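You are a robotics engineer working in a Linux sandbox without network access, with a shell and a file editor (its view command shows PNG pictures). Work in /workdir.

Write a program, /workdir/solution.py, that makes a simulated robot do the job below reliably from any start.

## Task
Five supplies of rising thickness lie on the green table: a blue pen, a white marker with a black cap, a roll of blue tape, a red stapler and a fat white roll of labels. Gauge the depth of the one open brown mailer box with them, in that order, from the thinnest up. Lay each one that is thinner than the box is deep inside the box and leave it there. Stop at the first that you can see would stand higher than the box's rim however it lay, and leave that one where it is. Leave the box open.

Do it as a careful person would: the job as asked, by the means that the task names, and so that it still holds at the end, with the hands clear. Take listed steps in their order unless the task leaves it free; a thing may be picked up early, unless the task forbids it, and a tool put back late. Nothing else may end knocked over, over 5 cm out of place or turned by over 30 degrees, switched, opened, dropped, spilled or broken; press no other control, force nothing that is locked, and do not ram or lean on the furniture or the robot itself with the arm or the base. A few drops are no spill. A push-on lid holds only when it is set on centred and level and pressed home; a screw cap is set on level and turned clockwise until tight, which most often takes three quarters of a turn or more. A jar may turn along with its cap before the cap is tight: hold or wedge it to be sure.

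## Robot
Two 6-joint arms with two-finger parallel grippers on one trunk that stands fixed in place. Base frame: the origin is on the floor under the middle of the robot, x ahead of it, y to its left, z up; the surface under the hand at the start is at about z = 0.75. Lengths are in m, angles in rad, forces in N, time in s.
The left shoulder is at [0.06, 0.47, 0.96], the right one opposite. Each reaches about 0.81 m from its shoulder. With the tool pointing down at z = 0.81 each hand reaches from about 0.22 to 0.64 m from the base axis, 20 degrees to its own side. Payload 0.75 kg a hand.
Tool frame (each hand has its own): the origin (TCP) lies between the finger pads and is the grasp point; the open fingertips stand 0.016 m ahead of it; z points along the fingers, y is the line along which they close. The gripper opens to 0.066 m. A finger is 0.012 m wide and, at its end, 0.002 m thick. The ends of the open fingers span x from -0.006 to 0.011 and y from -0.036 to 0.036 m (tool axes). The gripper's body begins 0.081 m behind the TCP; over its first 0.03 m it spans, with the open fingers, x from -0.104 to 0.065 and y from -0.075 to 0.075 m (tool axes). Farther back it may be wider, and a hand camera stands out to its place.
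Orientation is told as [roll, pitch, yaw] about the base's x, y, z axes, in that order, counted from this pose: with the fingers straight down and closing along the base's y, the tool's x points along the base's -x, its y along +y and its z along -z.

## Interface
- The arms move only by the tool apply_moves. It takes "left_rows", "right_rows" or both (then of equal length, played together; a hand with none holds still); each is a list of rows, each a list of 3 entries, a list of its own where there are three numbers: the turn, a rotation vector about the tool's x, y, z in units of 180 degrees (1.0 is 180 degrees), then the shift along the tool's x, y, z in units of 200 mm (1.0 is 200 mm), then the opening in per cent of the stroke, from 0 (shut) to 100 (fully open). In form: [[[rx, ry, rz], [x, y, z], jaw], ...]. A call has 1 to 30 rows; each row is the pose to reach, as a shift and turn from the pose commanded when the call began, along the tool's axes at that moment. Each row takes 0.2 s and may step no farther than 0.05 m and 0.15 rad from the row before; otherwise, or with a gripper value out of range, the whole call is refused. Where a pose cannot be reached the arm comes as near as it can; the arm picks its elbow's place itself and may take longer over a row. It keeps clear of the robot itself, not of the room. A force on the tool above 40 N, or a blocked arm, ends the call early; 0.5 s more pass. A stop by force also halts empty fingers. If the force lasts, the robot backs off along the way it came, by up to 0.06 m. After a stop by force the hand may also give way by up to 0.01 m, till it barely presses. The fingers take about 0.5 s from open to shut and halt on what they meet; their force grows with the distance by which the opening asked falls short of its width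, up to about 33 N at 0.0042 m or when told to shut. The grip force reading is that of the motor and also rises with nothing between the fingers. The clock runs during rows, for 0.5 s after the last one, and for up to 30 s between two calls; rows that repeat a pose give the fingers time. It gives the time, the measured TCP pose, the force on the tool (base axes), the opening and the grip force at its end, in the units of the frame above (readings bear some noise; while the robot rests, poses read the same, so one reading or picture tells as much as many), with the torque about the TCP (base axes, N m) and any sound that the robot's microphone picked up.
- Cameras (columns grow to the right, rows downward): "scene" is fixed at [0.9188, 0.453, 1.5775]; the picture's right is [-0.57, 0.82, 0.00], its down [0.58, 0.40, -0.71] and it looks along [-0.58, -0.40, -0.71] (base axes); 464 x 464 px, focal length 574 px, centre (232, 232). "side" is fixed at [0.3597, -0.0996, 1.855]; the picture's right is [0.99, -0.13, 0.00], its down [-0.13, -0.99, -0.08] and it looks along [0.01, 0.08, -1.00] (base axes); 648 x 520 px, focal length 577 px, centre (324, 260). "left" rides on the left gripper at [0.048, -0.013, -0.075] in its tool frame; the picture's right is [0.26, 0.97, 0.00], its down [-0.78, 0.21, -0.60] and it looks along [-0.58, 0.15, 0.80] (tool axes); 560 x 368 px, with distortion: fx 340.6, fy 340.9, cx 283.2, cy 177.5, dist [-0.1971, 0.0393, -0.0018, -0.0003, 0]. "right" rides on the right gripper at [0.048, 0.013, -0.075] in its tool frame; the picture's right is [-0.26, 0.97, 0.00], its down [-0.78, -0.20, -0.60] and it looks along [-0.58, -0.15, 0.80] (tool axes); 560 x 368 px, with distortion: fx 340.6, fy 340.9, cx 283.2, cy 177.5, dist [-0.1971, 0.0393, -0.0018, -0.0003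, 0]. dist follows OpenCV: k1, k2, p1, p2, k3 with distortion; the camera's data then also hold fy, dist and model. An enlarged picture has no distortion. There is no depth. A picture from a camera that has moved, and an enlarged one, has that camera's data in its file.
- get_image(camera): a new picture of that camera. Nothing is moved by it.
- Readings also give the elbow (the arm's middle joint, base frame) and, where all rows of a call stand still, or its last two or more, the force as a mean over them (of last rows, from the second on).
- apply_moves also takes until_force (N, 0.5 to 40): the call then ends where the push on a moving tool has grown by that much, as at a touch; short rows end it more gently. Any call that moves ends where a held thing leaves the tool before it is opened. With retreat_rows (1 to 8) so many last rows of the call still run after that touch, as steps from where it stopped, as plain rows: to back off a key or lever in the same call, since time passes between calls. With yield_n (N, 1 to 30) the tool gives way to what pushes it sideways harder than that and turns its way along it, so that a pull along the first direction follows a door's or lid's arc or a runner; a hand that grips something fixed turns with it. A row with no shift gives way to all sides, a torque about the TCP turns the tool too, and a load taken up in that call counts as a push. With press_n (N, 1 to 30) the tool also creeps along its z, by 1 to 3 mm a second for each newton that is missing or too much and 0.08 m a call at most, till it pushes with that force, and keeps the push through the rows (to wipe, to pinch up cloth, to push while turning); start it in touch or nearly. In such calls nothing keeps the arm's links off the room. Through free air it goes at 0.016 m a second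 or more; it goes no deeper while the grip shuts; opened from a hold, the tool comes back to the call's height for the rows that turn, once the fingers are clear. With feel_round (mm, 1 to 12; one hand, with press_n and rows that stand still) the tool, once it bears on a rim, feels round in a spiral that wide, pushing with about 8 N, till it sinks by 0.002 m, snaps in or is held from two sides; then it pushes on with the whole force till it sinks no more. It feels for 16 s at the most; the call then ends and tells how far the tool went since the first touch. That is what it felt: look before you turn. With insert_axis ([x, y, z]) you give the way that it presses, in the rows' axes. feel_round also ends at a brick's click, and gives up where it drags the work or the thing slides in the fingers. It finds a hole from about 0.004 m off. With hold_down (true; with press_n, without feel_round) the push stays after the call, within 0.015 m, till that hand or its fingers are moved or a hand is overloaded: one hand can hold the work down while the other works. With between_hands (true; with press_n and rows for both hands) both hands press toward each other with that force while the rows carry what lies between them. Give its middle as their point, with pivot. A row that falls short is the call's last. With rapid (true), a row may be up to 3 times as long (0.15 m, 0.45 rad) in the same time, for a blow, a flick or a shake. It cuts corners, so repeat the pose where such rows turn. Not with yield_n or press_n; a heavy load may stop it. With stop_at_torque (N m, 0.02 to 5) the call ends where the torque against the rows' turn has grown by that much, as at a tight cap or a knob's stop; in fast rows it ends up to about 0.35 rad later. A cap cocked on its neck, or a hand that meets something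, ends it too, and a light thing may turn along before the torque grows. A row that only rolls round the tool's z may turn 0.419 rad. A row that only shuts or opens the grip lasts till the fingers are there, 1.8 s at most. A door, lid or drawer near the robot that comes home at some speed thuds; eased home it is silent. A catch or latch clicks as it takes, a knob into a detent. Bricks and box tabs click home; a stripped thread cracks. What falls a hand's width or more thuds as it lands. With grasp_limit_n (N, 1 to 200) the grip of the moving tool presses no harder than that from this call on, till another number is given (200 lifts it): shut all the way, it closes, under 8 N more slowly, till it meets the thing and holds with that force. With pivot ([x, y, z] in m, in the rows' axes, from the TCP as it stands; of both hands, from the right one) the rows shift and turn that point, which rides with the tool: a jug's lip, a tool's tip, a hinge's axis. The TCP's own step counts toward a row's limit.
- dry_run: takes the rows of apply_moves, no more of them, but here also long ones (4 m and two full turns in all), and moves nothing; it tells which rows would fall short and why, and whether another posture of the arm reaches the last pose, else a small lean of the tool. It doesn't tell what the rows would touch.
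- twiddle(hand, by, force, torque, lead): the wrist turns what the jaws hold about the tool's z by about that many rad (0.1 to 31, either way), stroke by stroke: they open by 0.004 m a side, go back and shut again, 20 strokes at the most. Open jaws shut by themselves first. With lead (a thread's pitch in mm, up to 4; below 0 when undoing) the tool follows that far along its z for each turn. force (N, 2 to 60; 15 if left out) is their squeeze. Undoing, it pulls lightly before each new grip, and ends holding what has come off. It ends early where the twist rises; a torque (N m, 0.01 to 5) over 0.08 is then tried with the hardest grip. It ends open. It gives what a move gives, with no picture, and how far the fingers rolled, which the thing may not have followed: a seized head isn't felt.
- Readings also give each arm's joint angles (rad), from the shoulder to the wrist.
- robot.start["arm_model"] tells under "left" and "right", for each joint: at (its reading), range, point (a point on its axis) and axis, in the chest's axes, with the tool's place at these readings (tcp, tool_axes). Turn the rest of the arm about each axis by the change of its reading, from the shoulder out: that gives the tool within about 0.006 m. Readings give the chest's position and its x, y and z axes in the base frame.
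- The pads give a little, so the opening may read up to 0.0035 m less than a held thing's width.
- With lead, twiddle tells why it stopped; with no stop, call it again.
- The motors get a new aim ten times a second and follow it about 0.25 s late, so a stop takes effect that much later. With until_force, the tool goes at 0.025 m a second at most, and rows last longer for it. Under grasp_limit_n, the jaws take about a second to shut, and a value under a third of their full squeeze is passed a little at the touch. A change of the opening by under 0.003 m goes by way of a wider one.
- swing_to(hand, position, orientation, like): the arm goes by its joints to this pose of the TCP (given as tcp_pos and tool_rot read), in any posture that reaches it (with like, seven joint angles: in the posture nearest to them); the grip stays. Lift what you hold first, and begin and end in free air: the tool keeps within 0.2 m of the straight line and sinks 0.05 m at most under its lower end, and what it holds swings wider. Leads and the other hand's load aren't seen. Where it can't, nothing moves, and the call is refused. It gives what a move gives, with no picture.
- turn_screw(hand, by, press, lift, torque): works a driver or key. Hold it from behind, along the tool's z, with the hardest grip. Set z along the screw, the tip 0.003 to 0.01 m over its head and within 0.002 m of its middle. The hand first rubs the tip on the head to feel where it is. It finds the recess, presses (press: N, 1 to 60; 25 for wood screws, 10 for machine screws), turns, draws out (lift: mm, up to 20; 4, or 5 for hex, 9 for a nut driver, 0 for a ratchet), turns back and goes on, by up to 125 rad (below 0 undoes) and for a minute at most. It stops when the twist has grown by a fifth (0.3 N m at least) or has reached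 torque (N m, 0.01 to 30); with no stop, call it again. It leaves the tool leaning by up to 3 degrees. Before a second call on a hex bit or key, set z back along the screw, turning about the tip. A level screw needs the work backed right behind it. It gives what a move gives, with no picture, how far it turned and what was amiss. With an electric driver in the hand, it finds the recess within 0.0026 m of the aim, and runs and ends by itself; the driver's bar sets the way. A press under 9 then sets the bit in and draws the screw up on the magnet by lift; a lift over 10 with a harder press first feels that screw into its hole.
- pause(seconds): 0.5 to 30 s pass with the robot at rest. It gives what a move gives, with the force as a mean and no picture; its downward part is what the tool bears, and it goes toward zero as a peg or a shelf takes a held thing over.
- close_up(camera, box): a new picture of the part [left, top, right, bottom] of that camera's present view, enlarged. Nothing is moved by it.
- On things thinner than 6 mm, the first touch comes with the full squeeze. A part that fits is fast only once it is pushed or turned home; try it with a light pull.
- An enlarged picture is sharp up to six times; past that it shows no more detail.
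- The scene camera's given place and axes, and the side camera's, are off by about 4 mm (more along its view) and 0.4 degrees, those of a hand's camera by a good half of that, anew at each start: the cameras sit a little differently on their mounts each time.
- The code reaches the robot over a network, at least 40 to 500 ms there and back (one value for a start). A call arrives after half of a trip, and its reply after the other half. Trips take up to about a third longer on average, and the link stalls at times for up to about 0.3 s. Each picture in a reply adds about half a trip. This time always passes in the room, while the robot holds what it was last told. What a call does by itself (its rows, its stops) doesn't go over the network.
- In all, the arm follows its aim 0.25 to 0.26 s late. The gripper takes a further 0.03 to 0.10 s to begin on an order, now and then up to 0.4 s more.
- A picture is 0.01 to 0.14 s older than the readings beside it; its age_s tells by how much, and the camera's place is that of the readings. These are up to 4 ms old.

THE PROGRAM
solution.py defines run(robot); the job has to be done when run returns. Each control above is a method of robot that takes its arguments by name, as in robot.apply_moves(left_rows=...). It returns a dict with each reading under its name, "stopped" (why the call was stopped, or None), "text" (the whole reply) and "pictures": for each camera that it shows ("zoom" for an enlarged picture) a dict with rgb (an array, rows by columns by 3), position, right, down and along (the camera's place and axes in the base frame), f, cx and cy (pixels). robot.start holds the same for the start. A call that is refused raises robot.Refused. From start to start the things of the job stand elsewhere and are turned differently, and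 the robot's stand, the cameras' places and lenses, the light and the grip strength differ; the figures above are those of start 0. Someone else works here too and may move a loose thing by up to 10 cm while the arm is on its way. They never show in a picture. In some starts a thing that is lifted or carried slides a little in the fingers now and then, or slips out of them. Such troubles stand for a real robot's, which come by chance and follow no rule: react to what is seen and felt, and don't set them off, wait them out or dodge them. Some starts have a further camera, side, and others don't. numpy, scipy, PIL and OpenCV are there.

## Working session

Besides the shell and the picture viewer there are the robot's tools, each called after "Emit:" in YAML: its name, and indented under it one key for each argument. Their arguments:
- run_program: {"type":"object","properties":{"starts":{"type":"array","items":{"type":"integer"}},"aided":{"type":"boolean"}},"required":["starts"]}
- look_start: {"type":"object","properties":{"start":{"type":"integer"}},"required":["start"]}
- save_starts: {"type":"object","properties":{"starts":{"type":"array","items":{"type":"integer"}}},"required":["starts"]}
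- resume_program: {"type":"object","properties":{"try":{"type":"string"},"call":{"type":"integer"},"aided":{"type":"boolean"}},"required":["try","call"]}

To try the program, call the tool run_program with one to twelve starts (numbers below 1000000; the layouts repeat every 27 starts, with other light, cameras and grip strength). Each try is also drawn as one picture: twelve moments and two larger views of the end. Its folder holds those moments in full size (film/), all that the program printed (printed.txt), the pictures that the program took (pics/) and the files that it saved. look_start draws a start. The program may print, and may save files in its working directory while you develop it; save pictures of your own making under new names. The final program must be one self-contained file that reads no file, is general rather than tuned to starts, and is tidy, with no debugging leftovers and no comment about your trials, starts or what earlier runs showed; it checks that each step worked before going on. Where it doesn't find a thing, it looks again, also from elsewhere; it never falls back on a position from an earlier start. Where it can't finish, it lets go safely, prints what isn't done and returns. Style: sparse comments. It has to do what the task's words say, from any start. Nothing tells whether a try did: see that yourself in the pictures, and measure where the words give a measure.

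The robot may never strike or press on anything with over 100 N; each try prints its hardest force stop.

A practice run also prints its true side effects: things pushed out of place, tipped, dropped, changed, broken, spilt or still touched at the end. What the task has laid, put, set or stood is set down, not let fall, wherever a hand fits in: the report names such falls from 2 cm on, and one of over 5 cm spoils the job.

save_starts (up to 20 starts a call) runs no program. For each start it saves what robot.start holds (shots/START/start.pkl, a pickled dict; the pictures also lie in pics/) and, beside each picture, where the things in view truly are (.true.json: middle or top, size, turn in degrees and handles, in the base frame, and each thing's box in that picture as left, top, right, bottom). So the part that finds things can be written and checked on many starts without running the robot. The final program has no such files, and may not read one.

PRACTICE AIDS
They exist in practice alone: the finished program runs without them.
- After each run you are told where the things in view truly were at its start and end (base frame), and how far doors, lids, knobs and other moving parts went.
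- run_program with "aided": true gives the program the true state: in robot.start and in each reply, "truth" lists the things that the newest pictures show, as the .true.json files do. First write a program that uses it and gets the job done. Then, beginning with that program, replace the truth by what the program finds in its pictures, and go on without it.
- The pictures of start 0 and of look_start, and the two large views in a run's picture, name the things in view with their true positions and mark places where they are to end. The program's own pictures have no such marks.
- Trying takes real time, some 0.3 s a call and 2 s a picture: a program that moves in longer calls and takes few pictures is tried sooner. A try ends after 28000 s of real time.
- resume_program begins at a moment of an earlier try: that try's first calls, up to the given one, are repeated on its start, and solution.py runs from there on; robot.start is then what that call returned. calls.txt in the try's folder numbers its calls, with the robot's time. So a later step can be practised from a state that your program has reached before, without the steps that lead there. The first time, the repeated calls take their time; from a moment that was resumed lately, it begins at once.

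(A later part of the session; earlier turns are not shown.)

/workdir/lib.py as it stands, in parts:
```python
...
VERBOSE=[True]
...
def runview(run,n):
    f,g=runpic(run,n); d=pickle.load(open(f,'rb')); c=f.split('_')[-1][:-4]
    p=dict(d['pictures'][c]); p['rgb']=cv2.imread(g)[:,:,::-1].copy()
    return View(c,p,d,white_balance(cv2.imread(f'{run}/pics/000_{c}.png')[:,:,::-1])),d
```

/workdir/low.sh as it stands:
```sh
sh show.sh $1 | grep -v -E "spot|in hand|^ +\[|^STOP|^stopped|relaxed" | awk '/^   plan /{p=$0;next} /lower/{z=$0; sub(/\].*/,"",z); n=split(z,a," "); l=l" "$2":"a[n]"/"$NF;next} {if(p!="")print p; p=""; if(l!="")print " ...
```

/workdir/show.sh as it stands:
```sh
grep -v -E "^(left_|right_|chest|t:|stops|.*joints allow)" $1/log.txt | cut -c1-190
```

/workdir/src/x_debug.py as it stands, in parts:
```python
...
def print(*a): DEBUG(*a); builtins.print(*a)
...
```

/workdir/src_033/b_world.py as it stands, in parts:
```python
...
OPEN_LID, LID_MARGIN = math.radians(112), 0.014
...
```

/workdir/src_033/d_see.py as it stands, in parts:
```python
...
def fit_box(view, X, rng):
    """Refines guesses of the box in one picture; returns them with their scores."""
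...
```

```bash
cd /workdir && sh low.sh runs/034_start89 | head -120
```

```text
box [ 0.594 -0.02  [ -0.5 111.8 0.0803 0.44 True | err [-5. -4. -0.5 lid 112.2
The box is 80 mm deep: it takes the pen, marker, tape, stapler.
===== pen
go left room [  -5.  127.   89. 1012. ends [-5. 83. len 534 s e [-0.24  2.14
go right room [ 108.  127.   74. 1012. ends [194. 124. len 561 s e [-0.24  2.14
box [ 0.594 -0.02  [ -0.6 111.7 0.0802 0.44 False | err [-5. -4. -0.6 lid 112.2
   plan pen [-0.739  0.487  0.291  0.     0.008  0.28   0.     0.006 -0.065  0.04  -3.684 -0.309 -0.857 3.21
   relay pen [ 0.552  0.     0.305  0.    -0.     0.069  0.    -0.    -0.068  0.103 -1.526  0.     0.    0.01
go left room [  45.   40.   71. 1012. ends [83. 55. len 582 s e [0.42 1.91
  follow pen [ 3.9 -3.   0.9  0.6 0.86 0.86 | err [-1.  5. 0 tilt 0 z [0.75, 0.76
   lower 14:16.1/5.8 11:12.5/5.8 8:9.4/5.6 5:6.9/5.9 2:3.5/5.9 -1:0.7/7.9 -4:0.5/16.6
  width 0.0084 short 0.5
  lay at [ 0.292  0.107 -1.526  0.75  sink 0.0
go left room [35. 40. 71. 43. ends [35. 40. len 669 s e [0.43 1.63
box [ 0.594 -0.021 [ -0.5 111.8 0.0802 0.44 False | err [-5. -5. -0.5 lid 112.2
  swing 0.0 0 planned slope 0.0 | err [-1.  5. 1 tilt 3 z [0.849, 0.863
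go left room [39. 35. 81. 85. ends [40. 39. len 87 s e [0.56 1.69
   lower 14:14.8/5.2 11:11./5.3 8:7.5/4.5 5:4.6/4.9 2:1.9/5.8 -1:0.8/8.4 -4:0.2/13.2
  before release 0.0084 | err [-1.  6. 1 tilt 3 z [0.75, 0.762
  follow pen [ 1.  -0.9 -0.   0.6 0.86 0.86 | err [-0.  6. 1 tilt 0 z [0.75, 0.76
go left room [  38.   24.   85. 1012. ends [38. 83. len 627 s e [-0.24  2.14
box [ 0.603 -0.021 [  0.9 111.9 0.0815 0.43 False | err [ 4. -5. 0.9 lid 112.2
   plan pen [-0.739 -1.     0.291  0.     0.01   0.315  0.     0.001 -0.065  0.036 -3.689 -0.315 -0.858 1.8
go right room [  45.   40.  109. 1012. ends [124.  47. len 711 s e [0.85 1.13
  follow pen [ 2.8 -3.3 -5.5 -0.2 0.76 0.86 | err [0. 2. -5 tilt 0 z [0.75, 0.76
   lower 14:12.7/4.3 11:10.8/3.8 8:6.7/4.2 5:5.3/8.3 2:5.3/11.9
  width 0.0087 short 5.3
  lay at [0.57  0.052 2.852 0.753 sink 0.014
go right room [32. 43. 94. 46. ends [50. 47. len 549 s e [0.95 0.86
box [ 0.605 -0.021 [ -0.  172.3 0.0811 0.36 True | err [ 6. -5. -0.0 lid 112.2
Trying again: the box has moved.
   plan pen [-0.739  0.     0.291  0.     0.01   0.315  0.     0.001 -0.067  0.036 -3.691 -0.317 -0.858 1.93
  lay at [0.571 0.053 2.836 0.753 sink 0.014
go right room [47. 59. 93. 59. ends [60. 61. len 234 s e [0.96 0.85
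box [ 0.605 -0.021 [ -0.1 171.3 0.081 0.36 False | err [ 6. -5. -0.1 lid 112.2
  swing 0.0 0 planned slope -0.32 | err [ 13. -13. -1 tilt 47 z [0.846, 0.877
go right room [36. 38. 93. 59. ends [61. 36. len 267 s e [1.07 0.87
   lower 14:20.9/-6.1 11:9.6/3.8 8:3.4/5.2 5:0.6/6.6
  before release 0.0087 | err [ 15. -17. -2 tilt 47 z [0.756, 0.786
  follow pen [ 3.1 13.6 -7.  -2.7 0.8 0.86 | err [20. -2. -9 tilt 54 z [0.751, 0.767
===== marker
go right room [  22.   41.   96. 1012. ends [ 22. 124. len 891 s e [-0.24  2.14
box [ 0.605 -0.021 [  0.2 171.  0.0811 0.41 False | err [ 6. -5. 0.2 lid 112.2
   plan marker [-0.201 -1.    -0.094  0.    -0.005 -0.286  0.     0.073 -0.059  0.015 -0.44   0.183  0.794 1.24
go right room [  49.   41.   65. 1012. ends [124.  49. len 783 s e [0.86 1.08
  follow marker [-8.4  1.3 -5.1 -4.6 0.54 0.67 | err [-10.   8. -5 tilt 0 z [0.75, 0.768
   lower 14:13./4.0 11:9.1/4.1 8:6.7/5.6 5:2.9/5.2 2:-1.4/5.3
  width 0.0155 short -1.4
  lay at [ 0.574  0.028 -0.306  0.753 sink 0.009
go right room [43. 39. 65. 41. ends [56. 69. len 471 s e [0.93 0.88
box [ 0.605 -0.02  [ -0.  171.3 0.0819 0.34 False | err [ 6. -4. -0.0 lid 112.2
  swing -0.0 0 planned slope 0.18 | err [-3. -7. -6 tilt 28 z [0.834, 0.873
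go right room [44. 42. 95. 62. ends [68. 46. len 231 s e [1.04 0.91
   lower 14:22.1/-6.5 11:9.9/4.2 8:6.2/5.1 5:3.6/4.9 2:3.1/6.1 -1:1.5/9.8 -4:0.4/7.8
  before release 0.0155 | err [ -1. -15. -7 tilt 27 z [0.748, 0.781
  follow marker [16.6  6.8 -3.3  0.5 0.42 0.7 | err [19. -5. -9 tilt 18 z [0.75, 0.773
===== tape
go right room [  35.   40.   98. 1012. ends [ 35. 124. len 867 s e [-0.24  2.14
box [ 0.602 -0.026 [  1.  174.4 0.0817 0.48 True | err [ 5. -4. 1.0 lid 175.0
   plan tape [-0.15   0.971 -0.953 -0.296  0.    -0.414 -2.389  0.183 -0.01  -0.05   1.022 -0.168 -0.244 2.37
   relay tape [ 0.718  0.    -0.547 -0.993  0.    -0.002  2.935  0.    -0.078  0.019  0.172  0.     0.    0.0
go left room [  40.   39.   71. 1012. ends [124.  40. len 648 s e [0.21 2.21
  follow tape [-0.2 -6.7  0.  -1.1 0.44 0.45 | err [-4.  4. 0 tilt 0 z [0.75, 0.775
   lower 14:16.3/6.8 11:13.2/6.8 8:10.5/6.3 5:6.5/6.3 2:3.5/7.0 -1:0.8/11.3 -4:0.7/18.5
  width 0.0156 short 0.7
  lay at [ 0.29  -0.027  0.172  0.75  sink 0.0
go left room [39. 40. 72. 80. ends [39. 60. len 663 s e [0.61 1.32
box [ 0.603 -0.026 [  1.  174.4 0.0816 0.48 False | err [ 6. -4. 1.0 lid 175.0
  swing -0.0 0 planned slope 0.0 | err [3. 4. 0 tilt 3 z [0.847, 0.88
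go left room [54. 35. 90. 80. ends [60. 54. len 72 s e [0.72 1.38
   lower 14:11.1/4.4 11:8.7/4.2 8:6.4/3.8 5:3.3/4.7 2:1.8/5.6 -1:1.3/6.8 -4:0.1/10.3 -7:-0.1/12.9
  before release 0.0155 | err [4. 7. 0 tilt 2 z [0.749, 0.781
  follow tape [-3.3  0.7  0.  -2.1 0.41 0.43 | err [0. 7. 0 tilt 0 z [0.75, 0.775
go left room [  46.   22.   92. 1012. ends [ 64. 124. len 627 s e [-0.24  2.14
box [ 0.603 -0.026 [  1.  174.4 0.0818 0.48 False | err [ 6. -4. 1.0 lid 175.0
   plan tape [-0.15  -1.    -0.953 -0.296  0.    -0.404 -3.172 -0.    -0.012 -0.05   1.018 -0.167 -0.245 1.16
go right room [  46.   39.   79. 1012. ends [124.  61. len 699 s e [0.69 1.42
  follow tape [3.2 3.8 0.  7.9 0.36 0.47 | err [-0.  8. 0 tilt 0 z [0.75, 0.775
   lower 14:13.5/5.1 11:9.3/4.7 8:7.1/3.9 5:6.7/10.4 2:6.6/12.5
  width 0.0172 short 6.6
  lay at [ 0.66  -0.081  1.077  0.753 sink 0.016
go right room [43. 44. 79. 46. ends [53. 53. len 408 s e [0.9  0.88
box [ 0.601 -0.027 [  1.  174.3 0.081 0.42 False | err [ 4. -5. 1.0 lid 175.0
  swing -0.0 0 planned slope -0.17 | err [ 29. -22. 0 tilt 22 z [0.836, 0.917
go right room [ 29.  37. 102.  69. ends [51. 29. len 90 s e [1.03 0.87
   lower 14:19.6/-7.3 11:7.5/4.8 8:0.9/3.3
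  before release 0.0174 | err [ 12. -10. 0 tilt 21 z [0.746, 0.825
  follow tape [-9.5 10.3  0.  -4.8 0.43 0.62 | err [-0. -1. 0 tilt 0 z [0.753, 0.778
===== stapler
go right room [  38.   28.  103. 1012. ends [ 38. 124. len 921 s e [-0.24  2.14
box [ 0.59  -0.026 [ -0.4 174.5 0.0809 0.46 False | err [-6. -5. -0.4 lid 175.0
   plan stapler [-0.584 -1.     0.139  0.777 -0.001 -0.159  0.    -0.    -0.067 -0.053  1.191  0.     0.003 0.44
go right room [  49.   38.  111. 1012. ends [124.  81. len 495 s e [0.23 2.04
  follow stapler [  2.1  10.6 171.4   5.6 0.41 0.59 | err [-4. 11. 173 tilt 0 z [0.75, 0.782
   lower 14:15.9/7.0 11:12.6/6.5 8:9.2/6.0 5:5.6/6.5 2:2.9/5.8 -1:-0.5/6.1
  width 0.0318 short -0.5
  lay at [ 0.527 -0.068 -1.958  0.753 sink 0.0
go right room [35. 39. 48. 47. ends [51. 35. len 702 s e [0.95 0.59
box [ 0.601 -0.025 [  0.6 174.7 0.081 0.35 False | err [ 5. -4. 0.6 lid 175.0
  swing -0.0 0 planned slope -0.0 | err [-1.  2. 178 tilt 4 z [0.842, 0.884
go right room [27. 38. 48. 52. ends [34. 27. len 78 s e [1.04 0.67
   lower 14:13.9/2.9 11:11.5/3.5 8:8.8/2.8 5:5.5/3.0 2:0.7/2.1
  before release 0.0319 | err [-6. -9. 177 tilt 3 z [0.756, 0.795
  follow stapler [ 3.   0.6  0.1 -3.  0.27 0.56 | err [-3. -7. 177 tilt 0 z [0.753, 0.785
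go right room [  45.   28.   54. 1012. ends [ 53. 124. len 1002 s e [-0.24  2.14
box [ 0.59  -0.026 [ -0.4 174.5 0.0809 0.47 False | err [-6. -5. -0.4 lid 175.0
Done.
```

View /workdir/runs/034_start89/film.png

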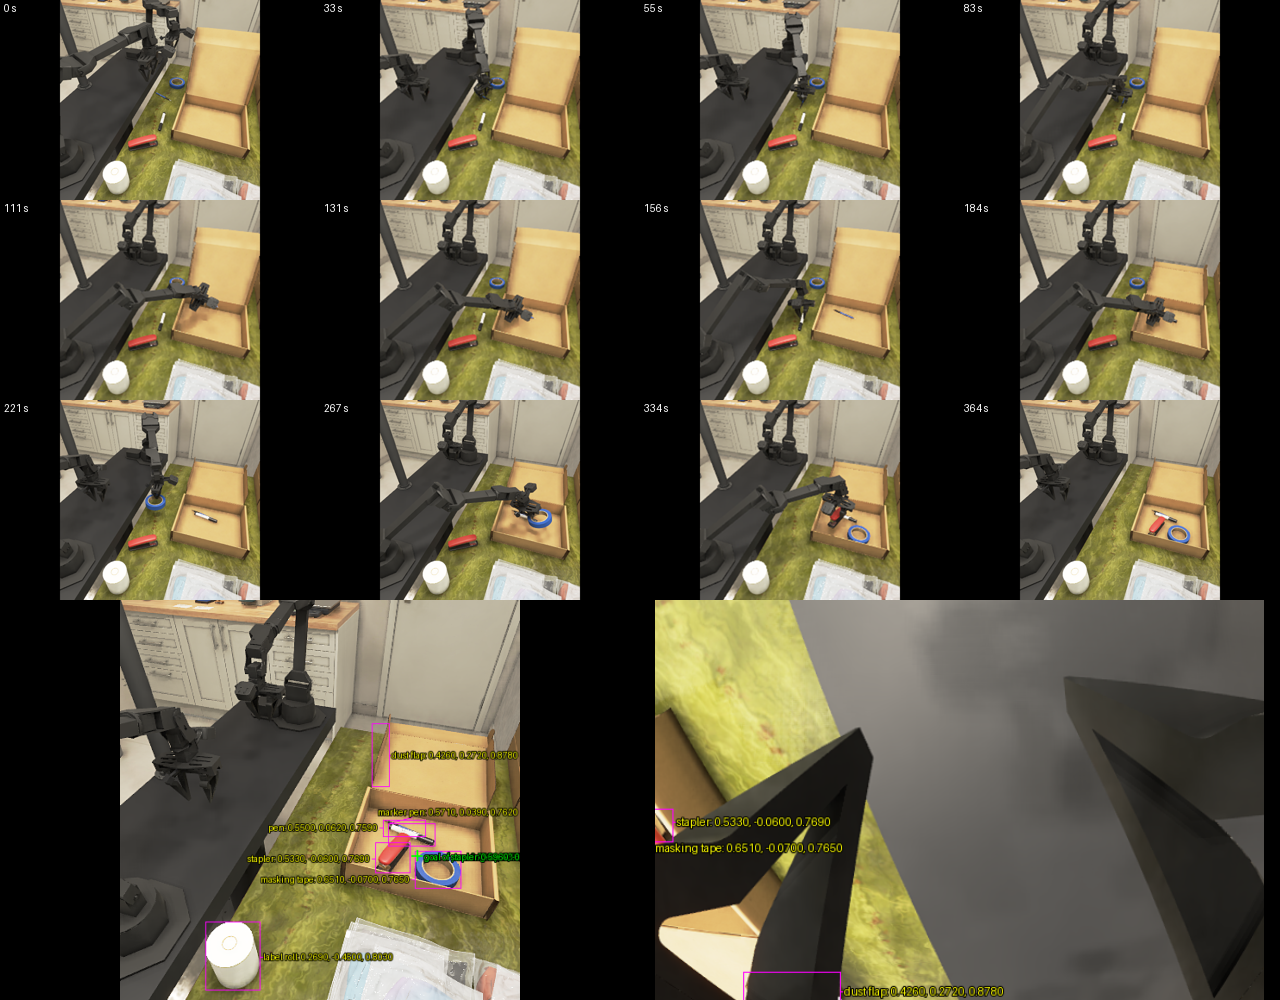

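```bash
cd /workdir && cat lib.py | head -60; ls runs/034_start89 | head -40; ls runs/034_start89/pics | head; cat t_box.py | head -50
```

```text
from dev import *
import time
exec(''.join(open(f'/workdir/src/{n}.py').read() for n in ('a_kin','b_world','c_plan','d_see','e_arm','f_job')))
VERBOSE=[True]
def DEBUG(*a):
    if VERBOSE[0]: print(*a,flush=True)
def CHECK(*a): return ''
np.set_printoptions(precision=3,suppress=True,linewidth=200)
NAMES={'pen':'pen','marker':'marker pen','tape':'masking tape','stapler':'stapler','labels':'label roll'}
def views(s):
    d=start(s); return {c:View(c,p,d,white_balance(p['rgb'])) for c,p in d['pictures'].items()}
def truebox(s):
    T=truth(s);t=T['mailer box_top']; return Box(*t['top'][:2],math.radians(t['yaw']),math.radians(T.get('mailer box lid',{'now':112.2})['now']))
def drawfit(name,v,x,size=330,label='',cls=True):
    P,out=contour(name,v.eye,poses_of(x[None])); uv=v.project(P[0]); c=(uv.min(0)+uv.max(0))/2; h=max(np.ptp(uv,axis=0).max()*.7,25); k=size/2/h
    M=np.array([[k,0,size/2-k*c[0]],[0,k,size/2-k*c[1]]]); w=lambda im:cv2.warpAffine(im,M,(size,size),flags=cv2.INTER_LINEAR)
    pal=np.array([(255,60,0),(0,0,255),(255,255,255),(200,0,200),(0,110,0),(0,90,130)],float)
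    a=w((v.rgb[:,:,::-1]*(.6+.4*v.clear[...,None])).astype(np.uint8)); b=w(np.einsum('khw,kc->hwc',v.colour[:6],pal).clip(0,255).astype(np.uint8))
    for im in(a,b):
        for p in uv: cv2.circle(im,tuple(((p-c)*k+size/2).round().astype(int).tolist()),2,(0,255,255),-1)
    cv2.putText(a,label,(4,14),0,.5,(255,255,0),1)
    return [a,b] if cls else [a]
_truth=truth; _pool={}
def truth(s):
    if not _pool:
        for k in starts(): _pool.setdefault(k%27,{}).update(_truth(k))
    return {**_pool[s%27],**_truth(s)}
def drawbox(v,x,k=2,c=(255,0,0),im=None):
    if im is None: im=cv2.resize(v.rgb[:,:,::-1],None,fx=k,fy=k,interpolation=cv2.INTER_CUBIC)
    x=np.r_[x,0][:5]; P=box_points(x[None],BODY_EDGES[:,0],LID_EDGES[:,0])[0]; P=P[~Box(*x[:4]).hides(P,v.eye)]
    for p in v.project(P): cv2.circle(im,tuple(((p+.5)*k).round().astype(int).tolist()),2,c,-1)
    return im
def runpic(run,n):
    F=sorted(glob.glob(f'{run}/r*.pkl'))[1:]; P=[f for f in sorted(glob.glob(f'{run}/pics/*.png')) if '/000_' not in f]
    k=[int(os.path.basename(f)[1:4]) for f in F].index(n); assert F[k].split('_')[-1][:-4]==P[k].split('_')[-1][:-4]
    return F[k],P[k]
def runview(run,n):
    f,g=runpic(run,n); d=pickle.load(open(f,'rb')); c=f.split('_')[-1][:-4]
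    p=dict(d['pictures'][c]); p['rgb']=cv2.imread(g)[:,:,::-1].copy()
    return View(c,p,d,white_balance(cv2.imread(f'{run}/pics/000_{c}.png')[:,:,::-1])),d
calls.txt
film
film.png
log.txt
pics
printed.txt
r000_start.pkl
r005_scene.pkl
r007_left.pkl
r018_left.pkl
r023_scene.pkl
r024_left.pkl
r034_left.pkl
r037_left.pkl
r040_scene.pkl
r042_right.pkl
r051_right.pkl
r056_scene.pkl
r058_scene.pkl
r059_right.pkl
r066_right.pkl
r069_right.pkl
r071_scene.pkl
r074_right.pkl
r083_right.pkl
r086_scene.pkl
r087_right.pkl
r097_right.pkl
r100_right.pkl
r102_scene.pkl
r104_left.pkl
r115_left.pkl
r119_scene.pkl
r120_left.pkl
r131_left.pkl
r134_left.pkl
r136_scene.pkl
r138_right.pkl
r147_right.pkl
r151_scene.pkl
000_left.json
000_left.png
000_right.json
000_right.png
000_scene.json
000_scene.png
000_side.json
000_side.png
006_scene.json
006_scene.png
from lib import *
rng=np.random.default_rng(int(time.time()))
cams=sys.argv[1].split(','); E=[]
for s in [int(a) for a in sys.argv[2:]] or starts():
    V=views(s); b=truebox(s); t0=time.time()
    B,depth,sc=locate_box([V[c] for c in cams],rng); f=B.state
    e=[*((f[:2]-b.state[:2])*1000)@b.pose[1][:2,:2],math.degrees(wrap(f[2]-b.state[2])),math.degrees(f[3]-b.state[3]),depth*1000]; 
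    bad=abs(np.array(e[:4])).max()>20
    if not bad: E.append(e)
    if abs(np.array(e[:4])).max()>11 or abs(e[2])>1.5 or abs(e[3])>2: print('BAD' if bad else '   ',s,np.round(e,1),'%.2f'%sc,'%.1fs'%(time.time()-t0),flush=True)
E=np.array(E); print(len(E),'mean',E.mean(0),'sd',E.std(0),'depth',E[:,4].min(),E[:,4].max())
```

```bash
cd /workdir && cat src/b_world.py
```

```text
# ---------------------------------------------------------------- things

FLOOR, RIM = TABLE + 0.003, TABLE + 0.084
INNER = np.array([0.162, 0.1405])
HINGE = np.array([0.0, 0.151, TABLE + 0.082])
OPEN_LID, LID_MARGIN = math.radians(112), 0.014
ORDER = ("pen", "marker", "tape", "stapler", "labels")
SIZE = {"pen": (0.142, 0.011, 0.01), "marker": (0.135, 0.019, 0.018), "tape": (0.112, 0.112, 0.025),
        "stapler": (0.15, 0.038, 0.058), "labels": (0.09, 0.09, 0.106)}
BORE = {"tape": 0.038, "labels": 0.0}
HEAVY = "stapler"


def slab(P, low, high):
    gaps = [np.maximum(low[i] - P[..., i], P[..., i] - high[i]) for i in range(len(low))]
    outside = np.sqrt(sum(np.maximum(g, 0) ** 2 for g in gaps))
    return outside + np.minimum(np.maximum.reduce(gaps), 0)


def thing_distance(name, P):
    """Signed distance of points in the thing's frame, whose origin is under its middle."""
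    length, width, height = SIZE[name]
    if name in BORE:
        flat = np.stack([np.hypot(P[..., 0], P[..., 1]), P[..., 2]], -1)
        return slab(flat, (BORE[name] or -1, 0), (length / 2, height))
    return slab(P, (-length / 2, -width / 2, 0), (length / 2, width / 2, height))


def thing_spheres(name):
    length, width, height = SIZE[name]
    if name in BORE:
        r = height / 2
        return np.array([((length / 2 - r) * math.cos(a), (length / 2 - r) * math.sin(a), r, r)
                         for a in np.arange(14) * math.pi / 7])
    r = min(width, height) / 2
    return np.array([(x, 0, z, r) for z in sorted({r, height - r})
                     for x in np.linspace(r - length / 2, length / 2 - r, 7)])


def local(P, pose):
    return (P - pose[0]) @ pose[1]


def flat_pose(x, y, yaw, z=TABLE):
    return np.array([x, y, z]), turn(2, yaw)


def compose(a, b):
    return a[0] + apply(a[1], b[0]), a[1] @ b[1]


def invert(pose):
    R = np.swapaxes(pose[1], -1, -2)
    return -apply(R, pose[0]), R


def placed(balls, pose):
    return pose[0][..., None, :] + balls[:, :3] @ np.swapaxes(pose[1], -1, -2)


def swung(held, angle, shift=0):
    """A held thing's pose in the tool frame after it has turned about the pinch."""
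    return compose((PINCH + shift, turn(1, angle)), (held[0] - PINCH, held[1]))


def lid_axes(angle):
    """Columns: along the hinge, up the lid, and out of its inner face."""
    return turn(0, math.pi - angle)


class Box:
    """The open mailer: x runs along the hinge and y toward it."""
    STEP, CORNER, SHAPE = 0.005, np.array([0, -0.27, TABLE - 0.02]), (62, 142, 116)
    fields = {}

    def __init__(self, x, y, yaw, lid):
        self.state = np.array([x, y, yaw, lid])
        self.pose = flat_pose(x, y, yaw, 0.0)

    @staticmethod
    def body_distance(Q):
        return np.minimum.reduce([slab(Q, (0.162, -0.152, 0), (0.176, 0.151, RIM)),
                                  slab(Q, (-1, -0.146, 0), (0.176, -0.1405, RIM)),
                                  slab(Q, (-1, 0.1405, 0), (0.176, 0.151, RIM))])

    @staticmethod
    def lid_distance(Q, angle):
        L = (Q - HINGE) @ lid_axes(angle)
        return np.minimum.reduce([slab(L, (-1, 0, -0.003), (0.17, 0.302, 0.002)),
                                  slab(L, (-1, 0.302, -0.003), (0.18, 0.38, 0.002)),
                                  slab(L, (0.165, 0, 0), (0.17, 0.295, 0.068)),
                                  slab(L, (0.176, 0.302, 0), (0.18, 0.365, 0.07))])

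    @classmethod
    def field(cls, degrees):
        """Distance to the box; the lid falls flat if it is nudged, so it counts as thicker than it is."""
        if degrees not in cls.fields:
            Q = np.stack(np.indices(cls.SHAPE, np.float32), -1) * cls.STEP + cls.CORNER
            lid = cls.lid_distance(Q, math.radians(degrees)) - LID_MARGIN * (degrees < 160)
            cls.fields[degrees] = np.minimum(cls.body_distance(Q), lid).astype(np.float32)
        return cls.fields[degrees]

    def folded(self, P):
        """Points in the box's frame, mirrored into one half of it."""
        Q = local(P, self.pose)
        Q[..., 0] = abs(Q[..., 0])
        return Q

    def distance(self, P):
        index = np.moveaxis((self.folded(P) - self.CORNER) / self.STEP, -1, 0)
        return ndimage.map_coordinates(self.field(round(math.degrees(self.state[3]))), index,
                                       order=1, mode="nearest")

    def hides(self, P, eye):
        """Whether the box stands between the points and an eye."""
        Q, way = local(P, self.pose), (eye - P) @ self.pose[1]
        steps = np.arange(0.003, 0.55, 0.0035)[:, None]
        Q = np.float32(Q[..., None, :] + np.minimum(steps / norm(way)[..., None, None], 1) * way[..., None, :])
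        Q[..., 0] = abs(Q[..., 0])
        return np.minimum(self.body_distance(Q), self.lid_distance(Q, self.state[3])).min(-1) < -0.0004

    def parts(self):
        """Corners of the body and of the lid with its flaps."""
        body = np.array([(x, y, z) for x in (-0.18, 0.18) for y in (-0.155, 0.155) for z in (TABLE, RIM)])
        lid = np.array([(x, y, z) for x in (-0.185, 0.185) for y in (0, 0.385) for z in (-0.005, 0.07)])
        return placed(body, self.pose), placed(lid @ lid_axes(self.state[3]).T + HINGE, self.pose)

    def inset(self, P):
        """How far points are inside the walls, seen from above."""
        return np.min(INNER - abs(local(P, self.pose)[..., :2]), -1)


class World:
    """What the arms must keep clear of."""
    CELL, CORNER, SHAPE = 0.005, np.array([0.1, -0.8]), (180, 320)
    CELLS = np.dstack([np.stack(np.indices(SHAPE), -1) * CELL + CORNER, np.full(SHAPE, TABLE)])
    CLUTTER_HEIGHT = 0.085

    def __init__(self):
        self.box = self.reading = None
        self.things = {}
        self.clutter = self.bare = np.full(self.SHAPE, -1.0)
        self.arms = {}

    def lookup(self, grid, P):
        index = np.moveaxis((P[..., :2] - self.CORNER) / self.CELL, -1, 0)
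        return ndimage.map_coordinates(grid, index, order=1, mode="nearest")

    def fixed_distance(self, P):
        return np.minimum(self.box.distance(P), slab(P, (-0.3, -0.6, 0), (0.18, 0.6, TABLE + 0.083)) + 0.003)

    def other_arm_distance(self, hand, P):
        balls = self.arms[OTHER[hand]]
        gaps = (P * P).sum(-1)[..., None] - 2 * P @ balls[:, :3].T + (balls[:, :3] ** 2).sum(1)
        return (np.sqrt(abs(gaps)) - balls[:, 3]).min(-1)

    def loose_distance(self, P, skip=()):
        d = np.full(P.shape[:-1], 0.2)
        for name, pose in self.things.items():
            if name not in skip:
                d = np.minimum(d, thing_distance(name, local(P, pose)))
        beside, height = self.lookup(self.clutter, P), P[..., 2] - TABLE
        mound = np.maximum.reduce([beside, 0.7 * (beside + height - 0.035), height - self.CLUTTER_HEIGHT])
        return np.minimum(d, mound)

    def set_arm(self, hand, q):
        (elbow, _), (wrist, _), _, (p, R) = links(hand, q)
        balls = [(*(p + R @ c), r) for c, r in (((0, 0, -0.03), 0.06), ((0, 0, -0.1), 0.085),
                                                ((-0.09, 0, -0.12), 0.045))]
        balls += [(*c, 0.055) for c in np.linspace(wrist, elbow, 4)]
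        balls += [(*shoulder(hand), 0.1), (*(shoulder(hand) + elbow) / 2, 0.07)]
        self.arms[hand] = np.array(balls)


# ---------------------------------------------------------------- paths

LEVER = np.array([0.5, 0.5, 0.35, 0.2, 0.22, 0.12])
BRACKET = np.array([[-0.106, 0, -0.116], [-0.086, 0, -0.129]])


def self_clearance(hand, q):
    """Gap between the gripper's bracket and the forearm, and between the hand and its own base."""
    _, (wrist, fore), _, (p, R) = links(hand, q)
    P = (p[:, None] + BRACKET @ np.swapaxes(R, 1, 2) - wrist[:, None]) @ fore
    bracket = slab(P, (-0.3, -0.045, -0.022), (0, 0.022, 0.022)).min(1) - 0.01
    body = p - 0.1 * R[..., 2]
    return np.minimum(bracket, norm((body - shoulder(hand))[:, :2]) - 0.17)


class Space:
    """Clearance of one arm, with what it carries, as a function of its joint angles."""

    def __init__(self, world, hand, gap=STROKE, load=None):
        self.world, self.hand = world, hand
        self.tool = tool_spheres(hand, gap)
        self.skip, self.up, self.dangle = (), None, 0
        self.limits = np.array([Q_LOW, Q_HIGH])
        if load:
            name, held = load
            balls = thing_spheres(name)
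            self.tool = np.vstack([self.tool, np.c_[placed(balls, held), balls[:, 3]]])
            self.skip, self.up = (name,), held[1][:, 2]
            self.dangle = 0.05 if name in BORE else norm(placed(balls, held) - PINCH).max() + balls[0, 3]

    def swing_gaps(self, q):
        """Gaps to what the load would meet if it swung down in the fingers."""
        if not self.dangle:
            return np.ones((len(q), 1))
        p, R = forward(self.hand, q)
        level = np.cross(R[..., 1], UP)[:, None] * np.array([0, 0, -0.7, 0.7])[:, None]
        C = (p + R @ PINCH)[:, None] + self.dangle * (level - np.outer([0.5, 1, 0.7, 0.7], UP))
        C[..., 2] = np.maximum(C[..., 2], FLOOR)
        return np.minimum(self.world.fixed_distance(C), self.world.loose_distance(C, self.skip) + 0.02)

    def gaps(self, q):
        """Gaps to the fixed obstacles, to the table and what lies on it, to the arm itself, and for a swing."""
        C, r = arm_spheres(self.hand, q, self.tool)
        n = len(self.tool)
        fixed = np.minimum(self.world.fixed_distance(C), self.world.other_arm_distance(self.hand, C))
        loose = np.minimum(self.world.loose_distance(C[:, :n], self.skip), C[:, :n, 2] - FLOOR)
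        own = np.c_[self_clearance(self.hand, q) + 0.015, 0.2 * (q[:, 2] - Q_LOW[2]) + 0.005]
        return fixed - r, loose + 0.008 - r[:n], own, self.swing_gaps(q) + 0.012

    def clearances(self, q):
        return np.stack([gaps.min(1) for gaps in self.gaps(q)], 1)

    def lid_gap(self, q):
        (C, r), box = arm_spheres(self.hand, q[None], self.tool), self.world.box
        return (box.lid_distance(box.folded(C), box.state[3]) - r).min()

    def strain(self, q):
        *gaps, swing = self.gaps(q)
        gaps = np.hstack(gaps + [0.02 + 0.5 * swing])
        cost = (np.maximum(0.05 - gaps, 0) ** 3).sum(1) * 600 + np.maximum(0.03 - gaps.min(1), 0) ** 2 * 600
        R = forward(self.hand, q)[1]
        up = -R[:, 2, 2] if self.up is None else R[:, 2] @ self.up
        return cost + (1 - up) ** 2 * (0.02 if self.up is None else 0.15)


def resample(path, step=None, count=None):
    along = np.r_[0, np.cumsum(norm(np.diff(path, axis=0) * LEVER) + 1e-9)]
    at = np.linspace(0, along[-1], count or int(along[-1] / step) + 2)
    return np.stack([np.interp(at, along, path[:, j]) for j in range(6)], 1)


def connect(slack, start, goal, limits, rng, tries=900):
    """Two random trees grown toward each other; None if they do not meet."""
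    def grow(tree, target, reach):
        nodes, parents = tree
        i = int(np.argmin(norm((np.array(nodes) - target) * LEVER)))
        line = resample(np.array([nodes[i], target]), 0.012)[1:]
        part = line[:reach]
        blocked = np.flatnonzero(slack(part) < 0)
        n = blocked[0] if len(blocked) else len(part)
        for k in sorted({*range(3, n, 4), n - 1} - {-1}):
            nodes.append(line[k])
            parents.append(i)
            i = len(nodes) - 1
        return n > 0, n == len(line)

    def branch(tree):
        i, out = len(tree[0]) - 1, []
        while i >= 0:
            out.append(tree[0][i])
            i = tree[1][i]
        return out

    trees = ([start], [-1]), ([goal], [-1])
    if grow(trees[0], goal, 999)[1]:
        return np.array([start, goal])
    for k in range(tries):
        a, b = trees[k % 2], trees[1 - k % 2]
        seed = a[0][rng.integers(len(a[0]))]
        target = np.clip(seed + rng.normal(size=6) * rng.choice([0.02, 0.06, 0.15]) / LEVER, *limits)
        if grow(a, target, 16)[0] and grow(b, a[0][-1], 999)[1]:
            return np.array(branch(trees[0])[::-1] + branch(trees[1]))
    return None


def ease(space, path, slack):
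    """Shorten a path and push it away from obstacles."""
    def merit(q):
        return space.strain(q).mean() + 0.02 * len(q) * ((np.diff(q, axis=0) * LEVER) ** 2).sum()

    path = resample(path, 0.012)
    for rounds in range(3):
        q = resample(path, count=int(np.clip(len(resample(path, 0.018)), 6, 60)))
        n = len(q) - 2
        smooth = np.linalg.inv(2.2 * np.eye(n) - np.eye(n, k=1) - np.eye(n, k=-1))
        value, step = merit(q), 0.02
        for _ in range(22):
            probes = q[1:-1] + np.r_[np.zeros((1, 6)), np.diag(0.001 / LEVER)][:, None]
            costs = space.strain(probes.reshape(-1, 6)).reshape(7, n)
            slope = (costs[1:] - costs[0]).T / 0.001 / len(q) - 0.04 * len(q) * np.diff(q, 2, axis=0) * LEVER
            way = smooth @ slope
            way /= norm(way).max() + 1e-12
            while step > 3e-4:
                trial = q.copy()
                trial[1:-1] = np.clip(q[1:-1] - step * way / LEVER, *space.limits)
                new = merit(trial)
                if new < value and slack(resample(trial, 0.01)).min() > -0.002:
                    q, value, step, path = trial, new, min(step * 1.6, 0.05), trial
                    break
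                step /= 2
            else:
                break
    return path, value


def route(space, start, goal, rng):
    """A joint path that keeps the widest berth it can; only near its ends may it be as tight as they are."""
    ends = np.array([start, goal])
    at_ends = space.clearances(ends) - 0.003

    def slack(q):
        away = norm((q[:, None] - ends) * LEVER)[..., None]
        return (space.clearances(q) - np.minimum((at_ends + 0.2 * away).min(1), berth)).min(1)

    for near, swing in ((0.022, 0.022), (0.012, 0.015), (0.012, -1), (0.004, -1), (-0.004, -1)):
        berth, found = np.array([near, near, near, swing]), []
        for _ in range(3):
            path = connect(slack, start, goal, space.limits, rng)
            if path is None:
                break
            found.append(ease(space, path, slack))
            if len(path) == 2:
                break
        if found:
            return min(found, key=lambda f: f[1])[0]
    return None
```

```bash
cd /workdir && grep -l -E "lid 1[5-8][0-9]" runs/*/log.txt; cat > t_flat.py <<'E'
from lib import *
VERBOSE[0]=False
rng=np.random.default_rng(0)
for run in sys.argv[1:]:
    out=[]
    for f in sorted(glob.glob(run+'/r*_scene.pkl'))+sorted(glob.glob(run+'/r*_side.pkl')):
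        n=int(os.path.basename(f)[1:4])
        try: v,d=runview(run,n)
        except Exception as e: continue
        t=d['all']['top']; x=[*t['top'][:2],math.radians(t['yaw'])]
        F=fit_box(v,np.array([[*x,OPEN_LID,0],[*x,3.05,0]]),rng)
        out.append('%s%d:%.0f'%(v.camera[1],n,100*(F[1,5]-F[0,5]))+('F' if d['all'].get('mailer box lid',{}).get('now',0)>150 else ''))
    print(run[5:],' '.join(out),flush=True)
E
timeout 550 python t_flat.py runs/034_* runs/033_*
```

```text
runs/014_start9/log.txt
runs/017_start9/log.txt
runs/022_start9/log.txt
runs/023_start47/log.txt
runs/023_start9/log.txt
runs/030_start2/log.txt
runs/034_start89/log.txt
034_start82 c5:-5 c26:-5 c31:-4 c50:-4 c69:-4 c87:-3 c101:-5 c119:-4 c133:-6 c153:-4 c169:-6
034_start85 c5:-32 c23:-26 c38:-35 c56:-24 c68:-34 c87:-28 c101:-31 c117:-32 c136:-30 c152:-27 c172:-20
034_start86 c5:-13 c24:-9 c39:-12 c53:-13 c66:-12 c84:-13 c101:-12 c119:-10 c137:-9
034_start87 c5:-27 c28:-28 c43:-30 c58:-26 c72:-30 c77:-30 c96:-30 c110:-30 c129:-26 c146:-30
034_start89 c5:-0 c23:-1 c40:-0 c56:1 c58:1 c71:-0 c86:1 c102:23F c119:23F c136:23F c151:23F c164:22F c182:26F c199:27F
034_start91 c5:3 c34:1 c48:1 c65:1 c82:2 c87:1 c103:1 c117:1 c134:2 c151:0 c168:1 c182:1 c201:1 c217:1
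033_start101 c6:-38 c31:-20 c50:-38 c67:-35 c82:-37 c104:-27 c122:-38 c124:-38 c147:-21 c166:-38 c168:-37 c186:-32 c205:-42 c226:-31 c245:-38 i5:-36 i30:-27 i49:-36 i66:-27 i81:-37 i103:-29 i121:-36 i123:-36 i146:-28 i165:-37 i167:-35 i185:-30 i204:-34 i225:-31 i244:-37
033_start106 c6:-46 c24:-40 c41:-46 c58:-46 c82:-39 c102:-45 c120:-35 c137:-45 c162:-28 c183:-46 c206:-34 c224:-46 c241:-40 c261:-45 c286:-43 c306:-45 i5:-35 i23:-26 i40:-34 i57:-34 i81:-22 i101:-34 i119:-31 i136:-33 i161:-22 i182:-33 i205:-21 i223:-34 i240:-24 i260:-36 i285:-23 i305:-34
033_start107 c7:-34 c25:-26 c43:-33 c65:-25 c82:-35 c100:-30 c118:-38 c137:-26 c158:-39 c177:-30 c196:-37 c198:-37 c214:-37 c233:-38 c253:-38 c277:-37 c295:-40 i6:-12 i24:-16 i42:-12 i64:-14 i81:-27 i99:-31 i117:-25 i136:-22 i157:-25 i176:-18 i195:-25 i197:-19 i213:-24 i232:-25 i252:-25 i276:-23 i294:-27
033_start81 c6:-6 c24:-7 c41:-6 c62:-7 c79:-7 c96:-5 c111:-13 c129:-13 c148:-7 c166:-5 c183:-3 c202:-3 c218:-3 i5:-17 i23:-16 i40:-18 i61:-17 i78:-17 i95:-17 i110:-17 i128:-18 i147:-18 i165:-18 i182:-17 i201:-18 i217:-17
033_start83 c6:-1 c24:-1 c40:-1 c58:-1 c73:1 c91:-2 c106:0 c123:0 c141:1 c161:1 c178:0 i5:-14 i23:-11 i39:-15 i57:-9 i72:-13 i90:-6 i105:-15 i122:-12 i140:-14 i160:-11 i177:-13
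033_start84 c6:-43 c16:-43 c44:-40 c61:-43 c78:-32 c95:-43 c123:-34 c143:-46 c167:-35 c189:-45 c215:-37 c235:-45 i5:-36 i15:-36 i43:-23 i60:-36 i77:-29 i94:-36 i122:-23 i142:-35 i166:-25 i188:-36 i214:-20 i234:-38
033_start90 c6:-44 c34:-24 c54:-48 c73:-40 c93:-48 c119:-41 c143:-46 c145:-46 c168:-39 c194:-47 c212:-38 c231:-47 c252:-41 c271:-45 c273:-44 i5:-25 i33:-20 i53:-30 i72:-21 i92:-30 i118:-20 i142:-29 i144:-31 i167:-21 i193:-30 i211:-19 i230:-28 i251:-22 i270:-30 i272:-30
033_start98 c6:-41 c28:-41 c47:-17 c66:-42 c68:-42 c86:-29 c104:-42 c123:-21 c145:-42 c147:-42 c164:-39 c181:-42 c206:-32 c227:-41 c245:-42 c262:-35 c281:-42 c303:-24 c322:-46 c324:-44 i5:-28 i27:-25 i46:-19 i65:-26 i67:-28 i85:-22 i103:-27 i122:-18 i144:-27 i146:-28 i163:-19 i180:-27 i205:-17 i226:-28 i244:-26 i261:-20 i280:-28 i302:-16 i321:-28 i323:-28
```

```bash
cd /workdir && timeout 550 python t_flat.py runs/014_start9 runs/017_start9 runs/022_start9 runs/023_start47 runs/023_start9 runs/030_start2 2>&1 | cut -c1-400; grep "^box" runs/034_start91/log.txt | cut -c1-110
```

```text
014_start9 
017_start9 
022_start9 c6:-32 c12:-26 c29:-21 c45:-28 c69:-29 c88:-30 c106:-21 c126:-33 c148:-27 c165:26F c167:25F c184:26F c199:27F c216:25F c233:25F c249:25F c264:26F c281:28F c297:24F c313:26F c329:26F c346:27F c361:25F c378:28F c394:27F c411:25F c429:26F c446:26F c462:25F c479:26F c495:26F c512:26F c528:28F c545:23F i5:-32 i11:-32 i28:-27 i44:-31 i68:-29 i87:-26 i105:-24 i125:-33 i147:-35 i164:20F i166:21
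023_start47 c6:-44 c26:-39 c42:-44 c58:-41 c76:-44 c84:-44 c103:-31 c117:-43 c127:32F c129:32F c148:35F c163:32F c182:33F c196:32F i5:-30 i25:-29 i41:-28 i57:-21 i75:-28 i83:-29 i102:-28 i116:-26 i126:21F i128:21F i147:20F i162:22F i181:16F i195:22F
023_start9 c6:-27 c27:-28 c46:-28 c48:-29 c67:-23 c86:-29 c107:-21 c124:24F c126:24F c146:24F c165:27F c183:27F c203:23F c218:27F i5:-32 i26:-35 i45:-30 i47:-22 i66:-24 i85:-32 i106:-25 i123:20F i125:20F i145:20F i164:20F i182:21F i202:17F i217:20F
030_start2 c6:-5 c15:-5 c31:-4 c51:-5 c63:-4 c75:-5 c89:-4 c101:-5 c113:-6 c125:-5 c157:-4 c170:14F c172:15F i5:-4 i14:-3 i30:-4 i50:-4 i62:-4 i74:-4 i88:-4 i100:-4 i112:-4 i124:-4 i156:-1 i169:14F i171:14F
box [ 0.663 -0.133] [266.5 111.5] 0.078 0.37 True | err [-2. 12.] 0.5 lid None
box [ 0.663 -0.133] [266.4 174.5] 0.0778 0.38 True | err [-2. 12.] 0.4 lid None
box [ 0.669 -0.133] [266.1 173.8] 0.0812 0.3 False | err [ 4. 12.] 0.1 lid 112.2
box [ 0.663 -0.133] [266.4 176.2] 0.0778 0.38 False | err [-2. 12.] 0.4 lid 112.2
box [ 0.663 -0.133] [266.4 176.5] 0.0777 0.38 False | err [-2. 12.] 0.4 lid 112.2
box [ 0.663 -0.133] [266.4 174.7] 0.0778 0.38 False | err [-2. 12.] 0.4 lid 112.2
box [ 0.663 -0.133] [266.4 174.8] 0.0777 0.38 False | err [-2. 12.] 0.4 lid 112.2
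box [ 0.662 -0.133] [266.5 174.9] 0.079 0.29 False | err [-3. 12.] 0.5 lid 112.2
box [ 0.659 -0.145] [265.8 175.3] 0.0775 0.36 False | err [-6. -0.] -0.2 lid 112.2
box [ 0.663 -0.133] [266.4 176.1] 0.0777 0.37 False | err [-2. 12.] 0.4 lid 112.2
box [ 0.663 -0.133] [266.5 174.9] 0.0779 0.38 False | err [-2. 12.] 0.5 lid 112.2
box [ 0.668 -0.146] [265.9 174. ] 0.0808 0.3 False | err [ 3. -1.] -0.1 lid 112.2
box [ 0.663 -0.133] [266.4 174.9] 0.0777 0.37 False | err [-2. 12.] 0.4 lid 112.3
box [ 0.668 -0.145] [265.6 173.8] 0.0809 0.27 False | err [ 3. -0.] -0.4 lid 112.3
box [ 0.663 -0.133] [266.4 175.2] 0.0778 0.35 False | err [-2. 12.] 0.4 lid 112.4
```

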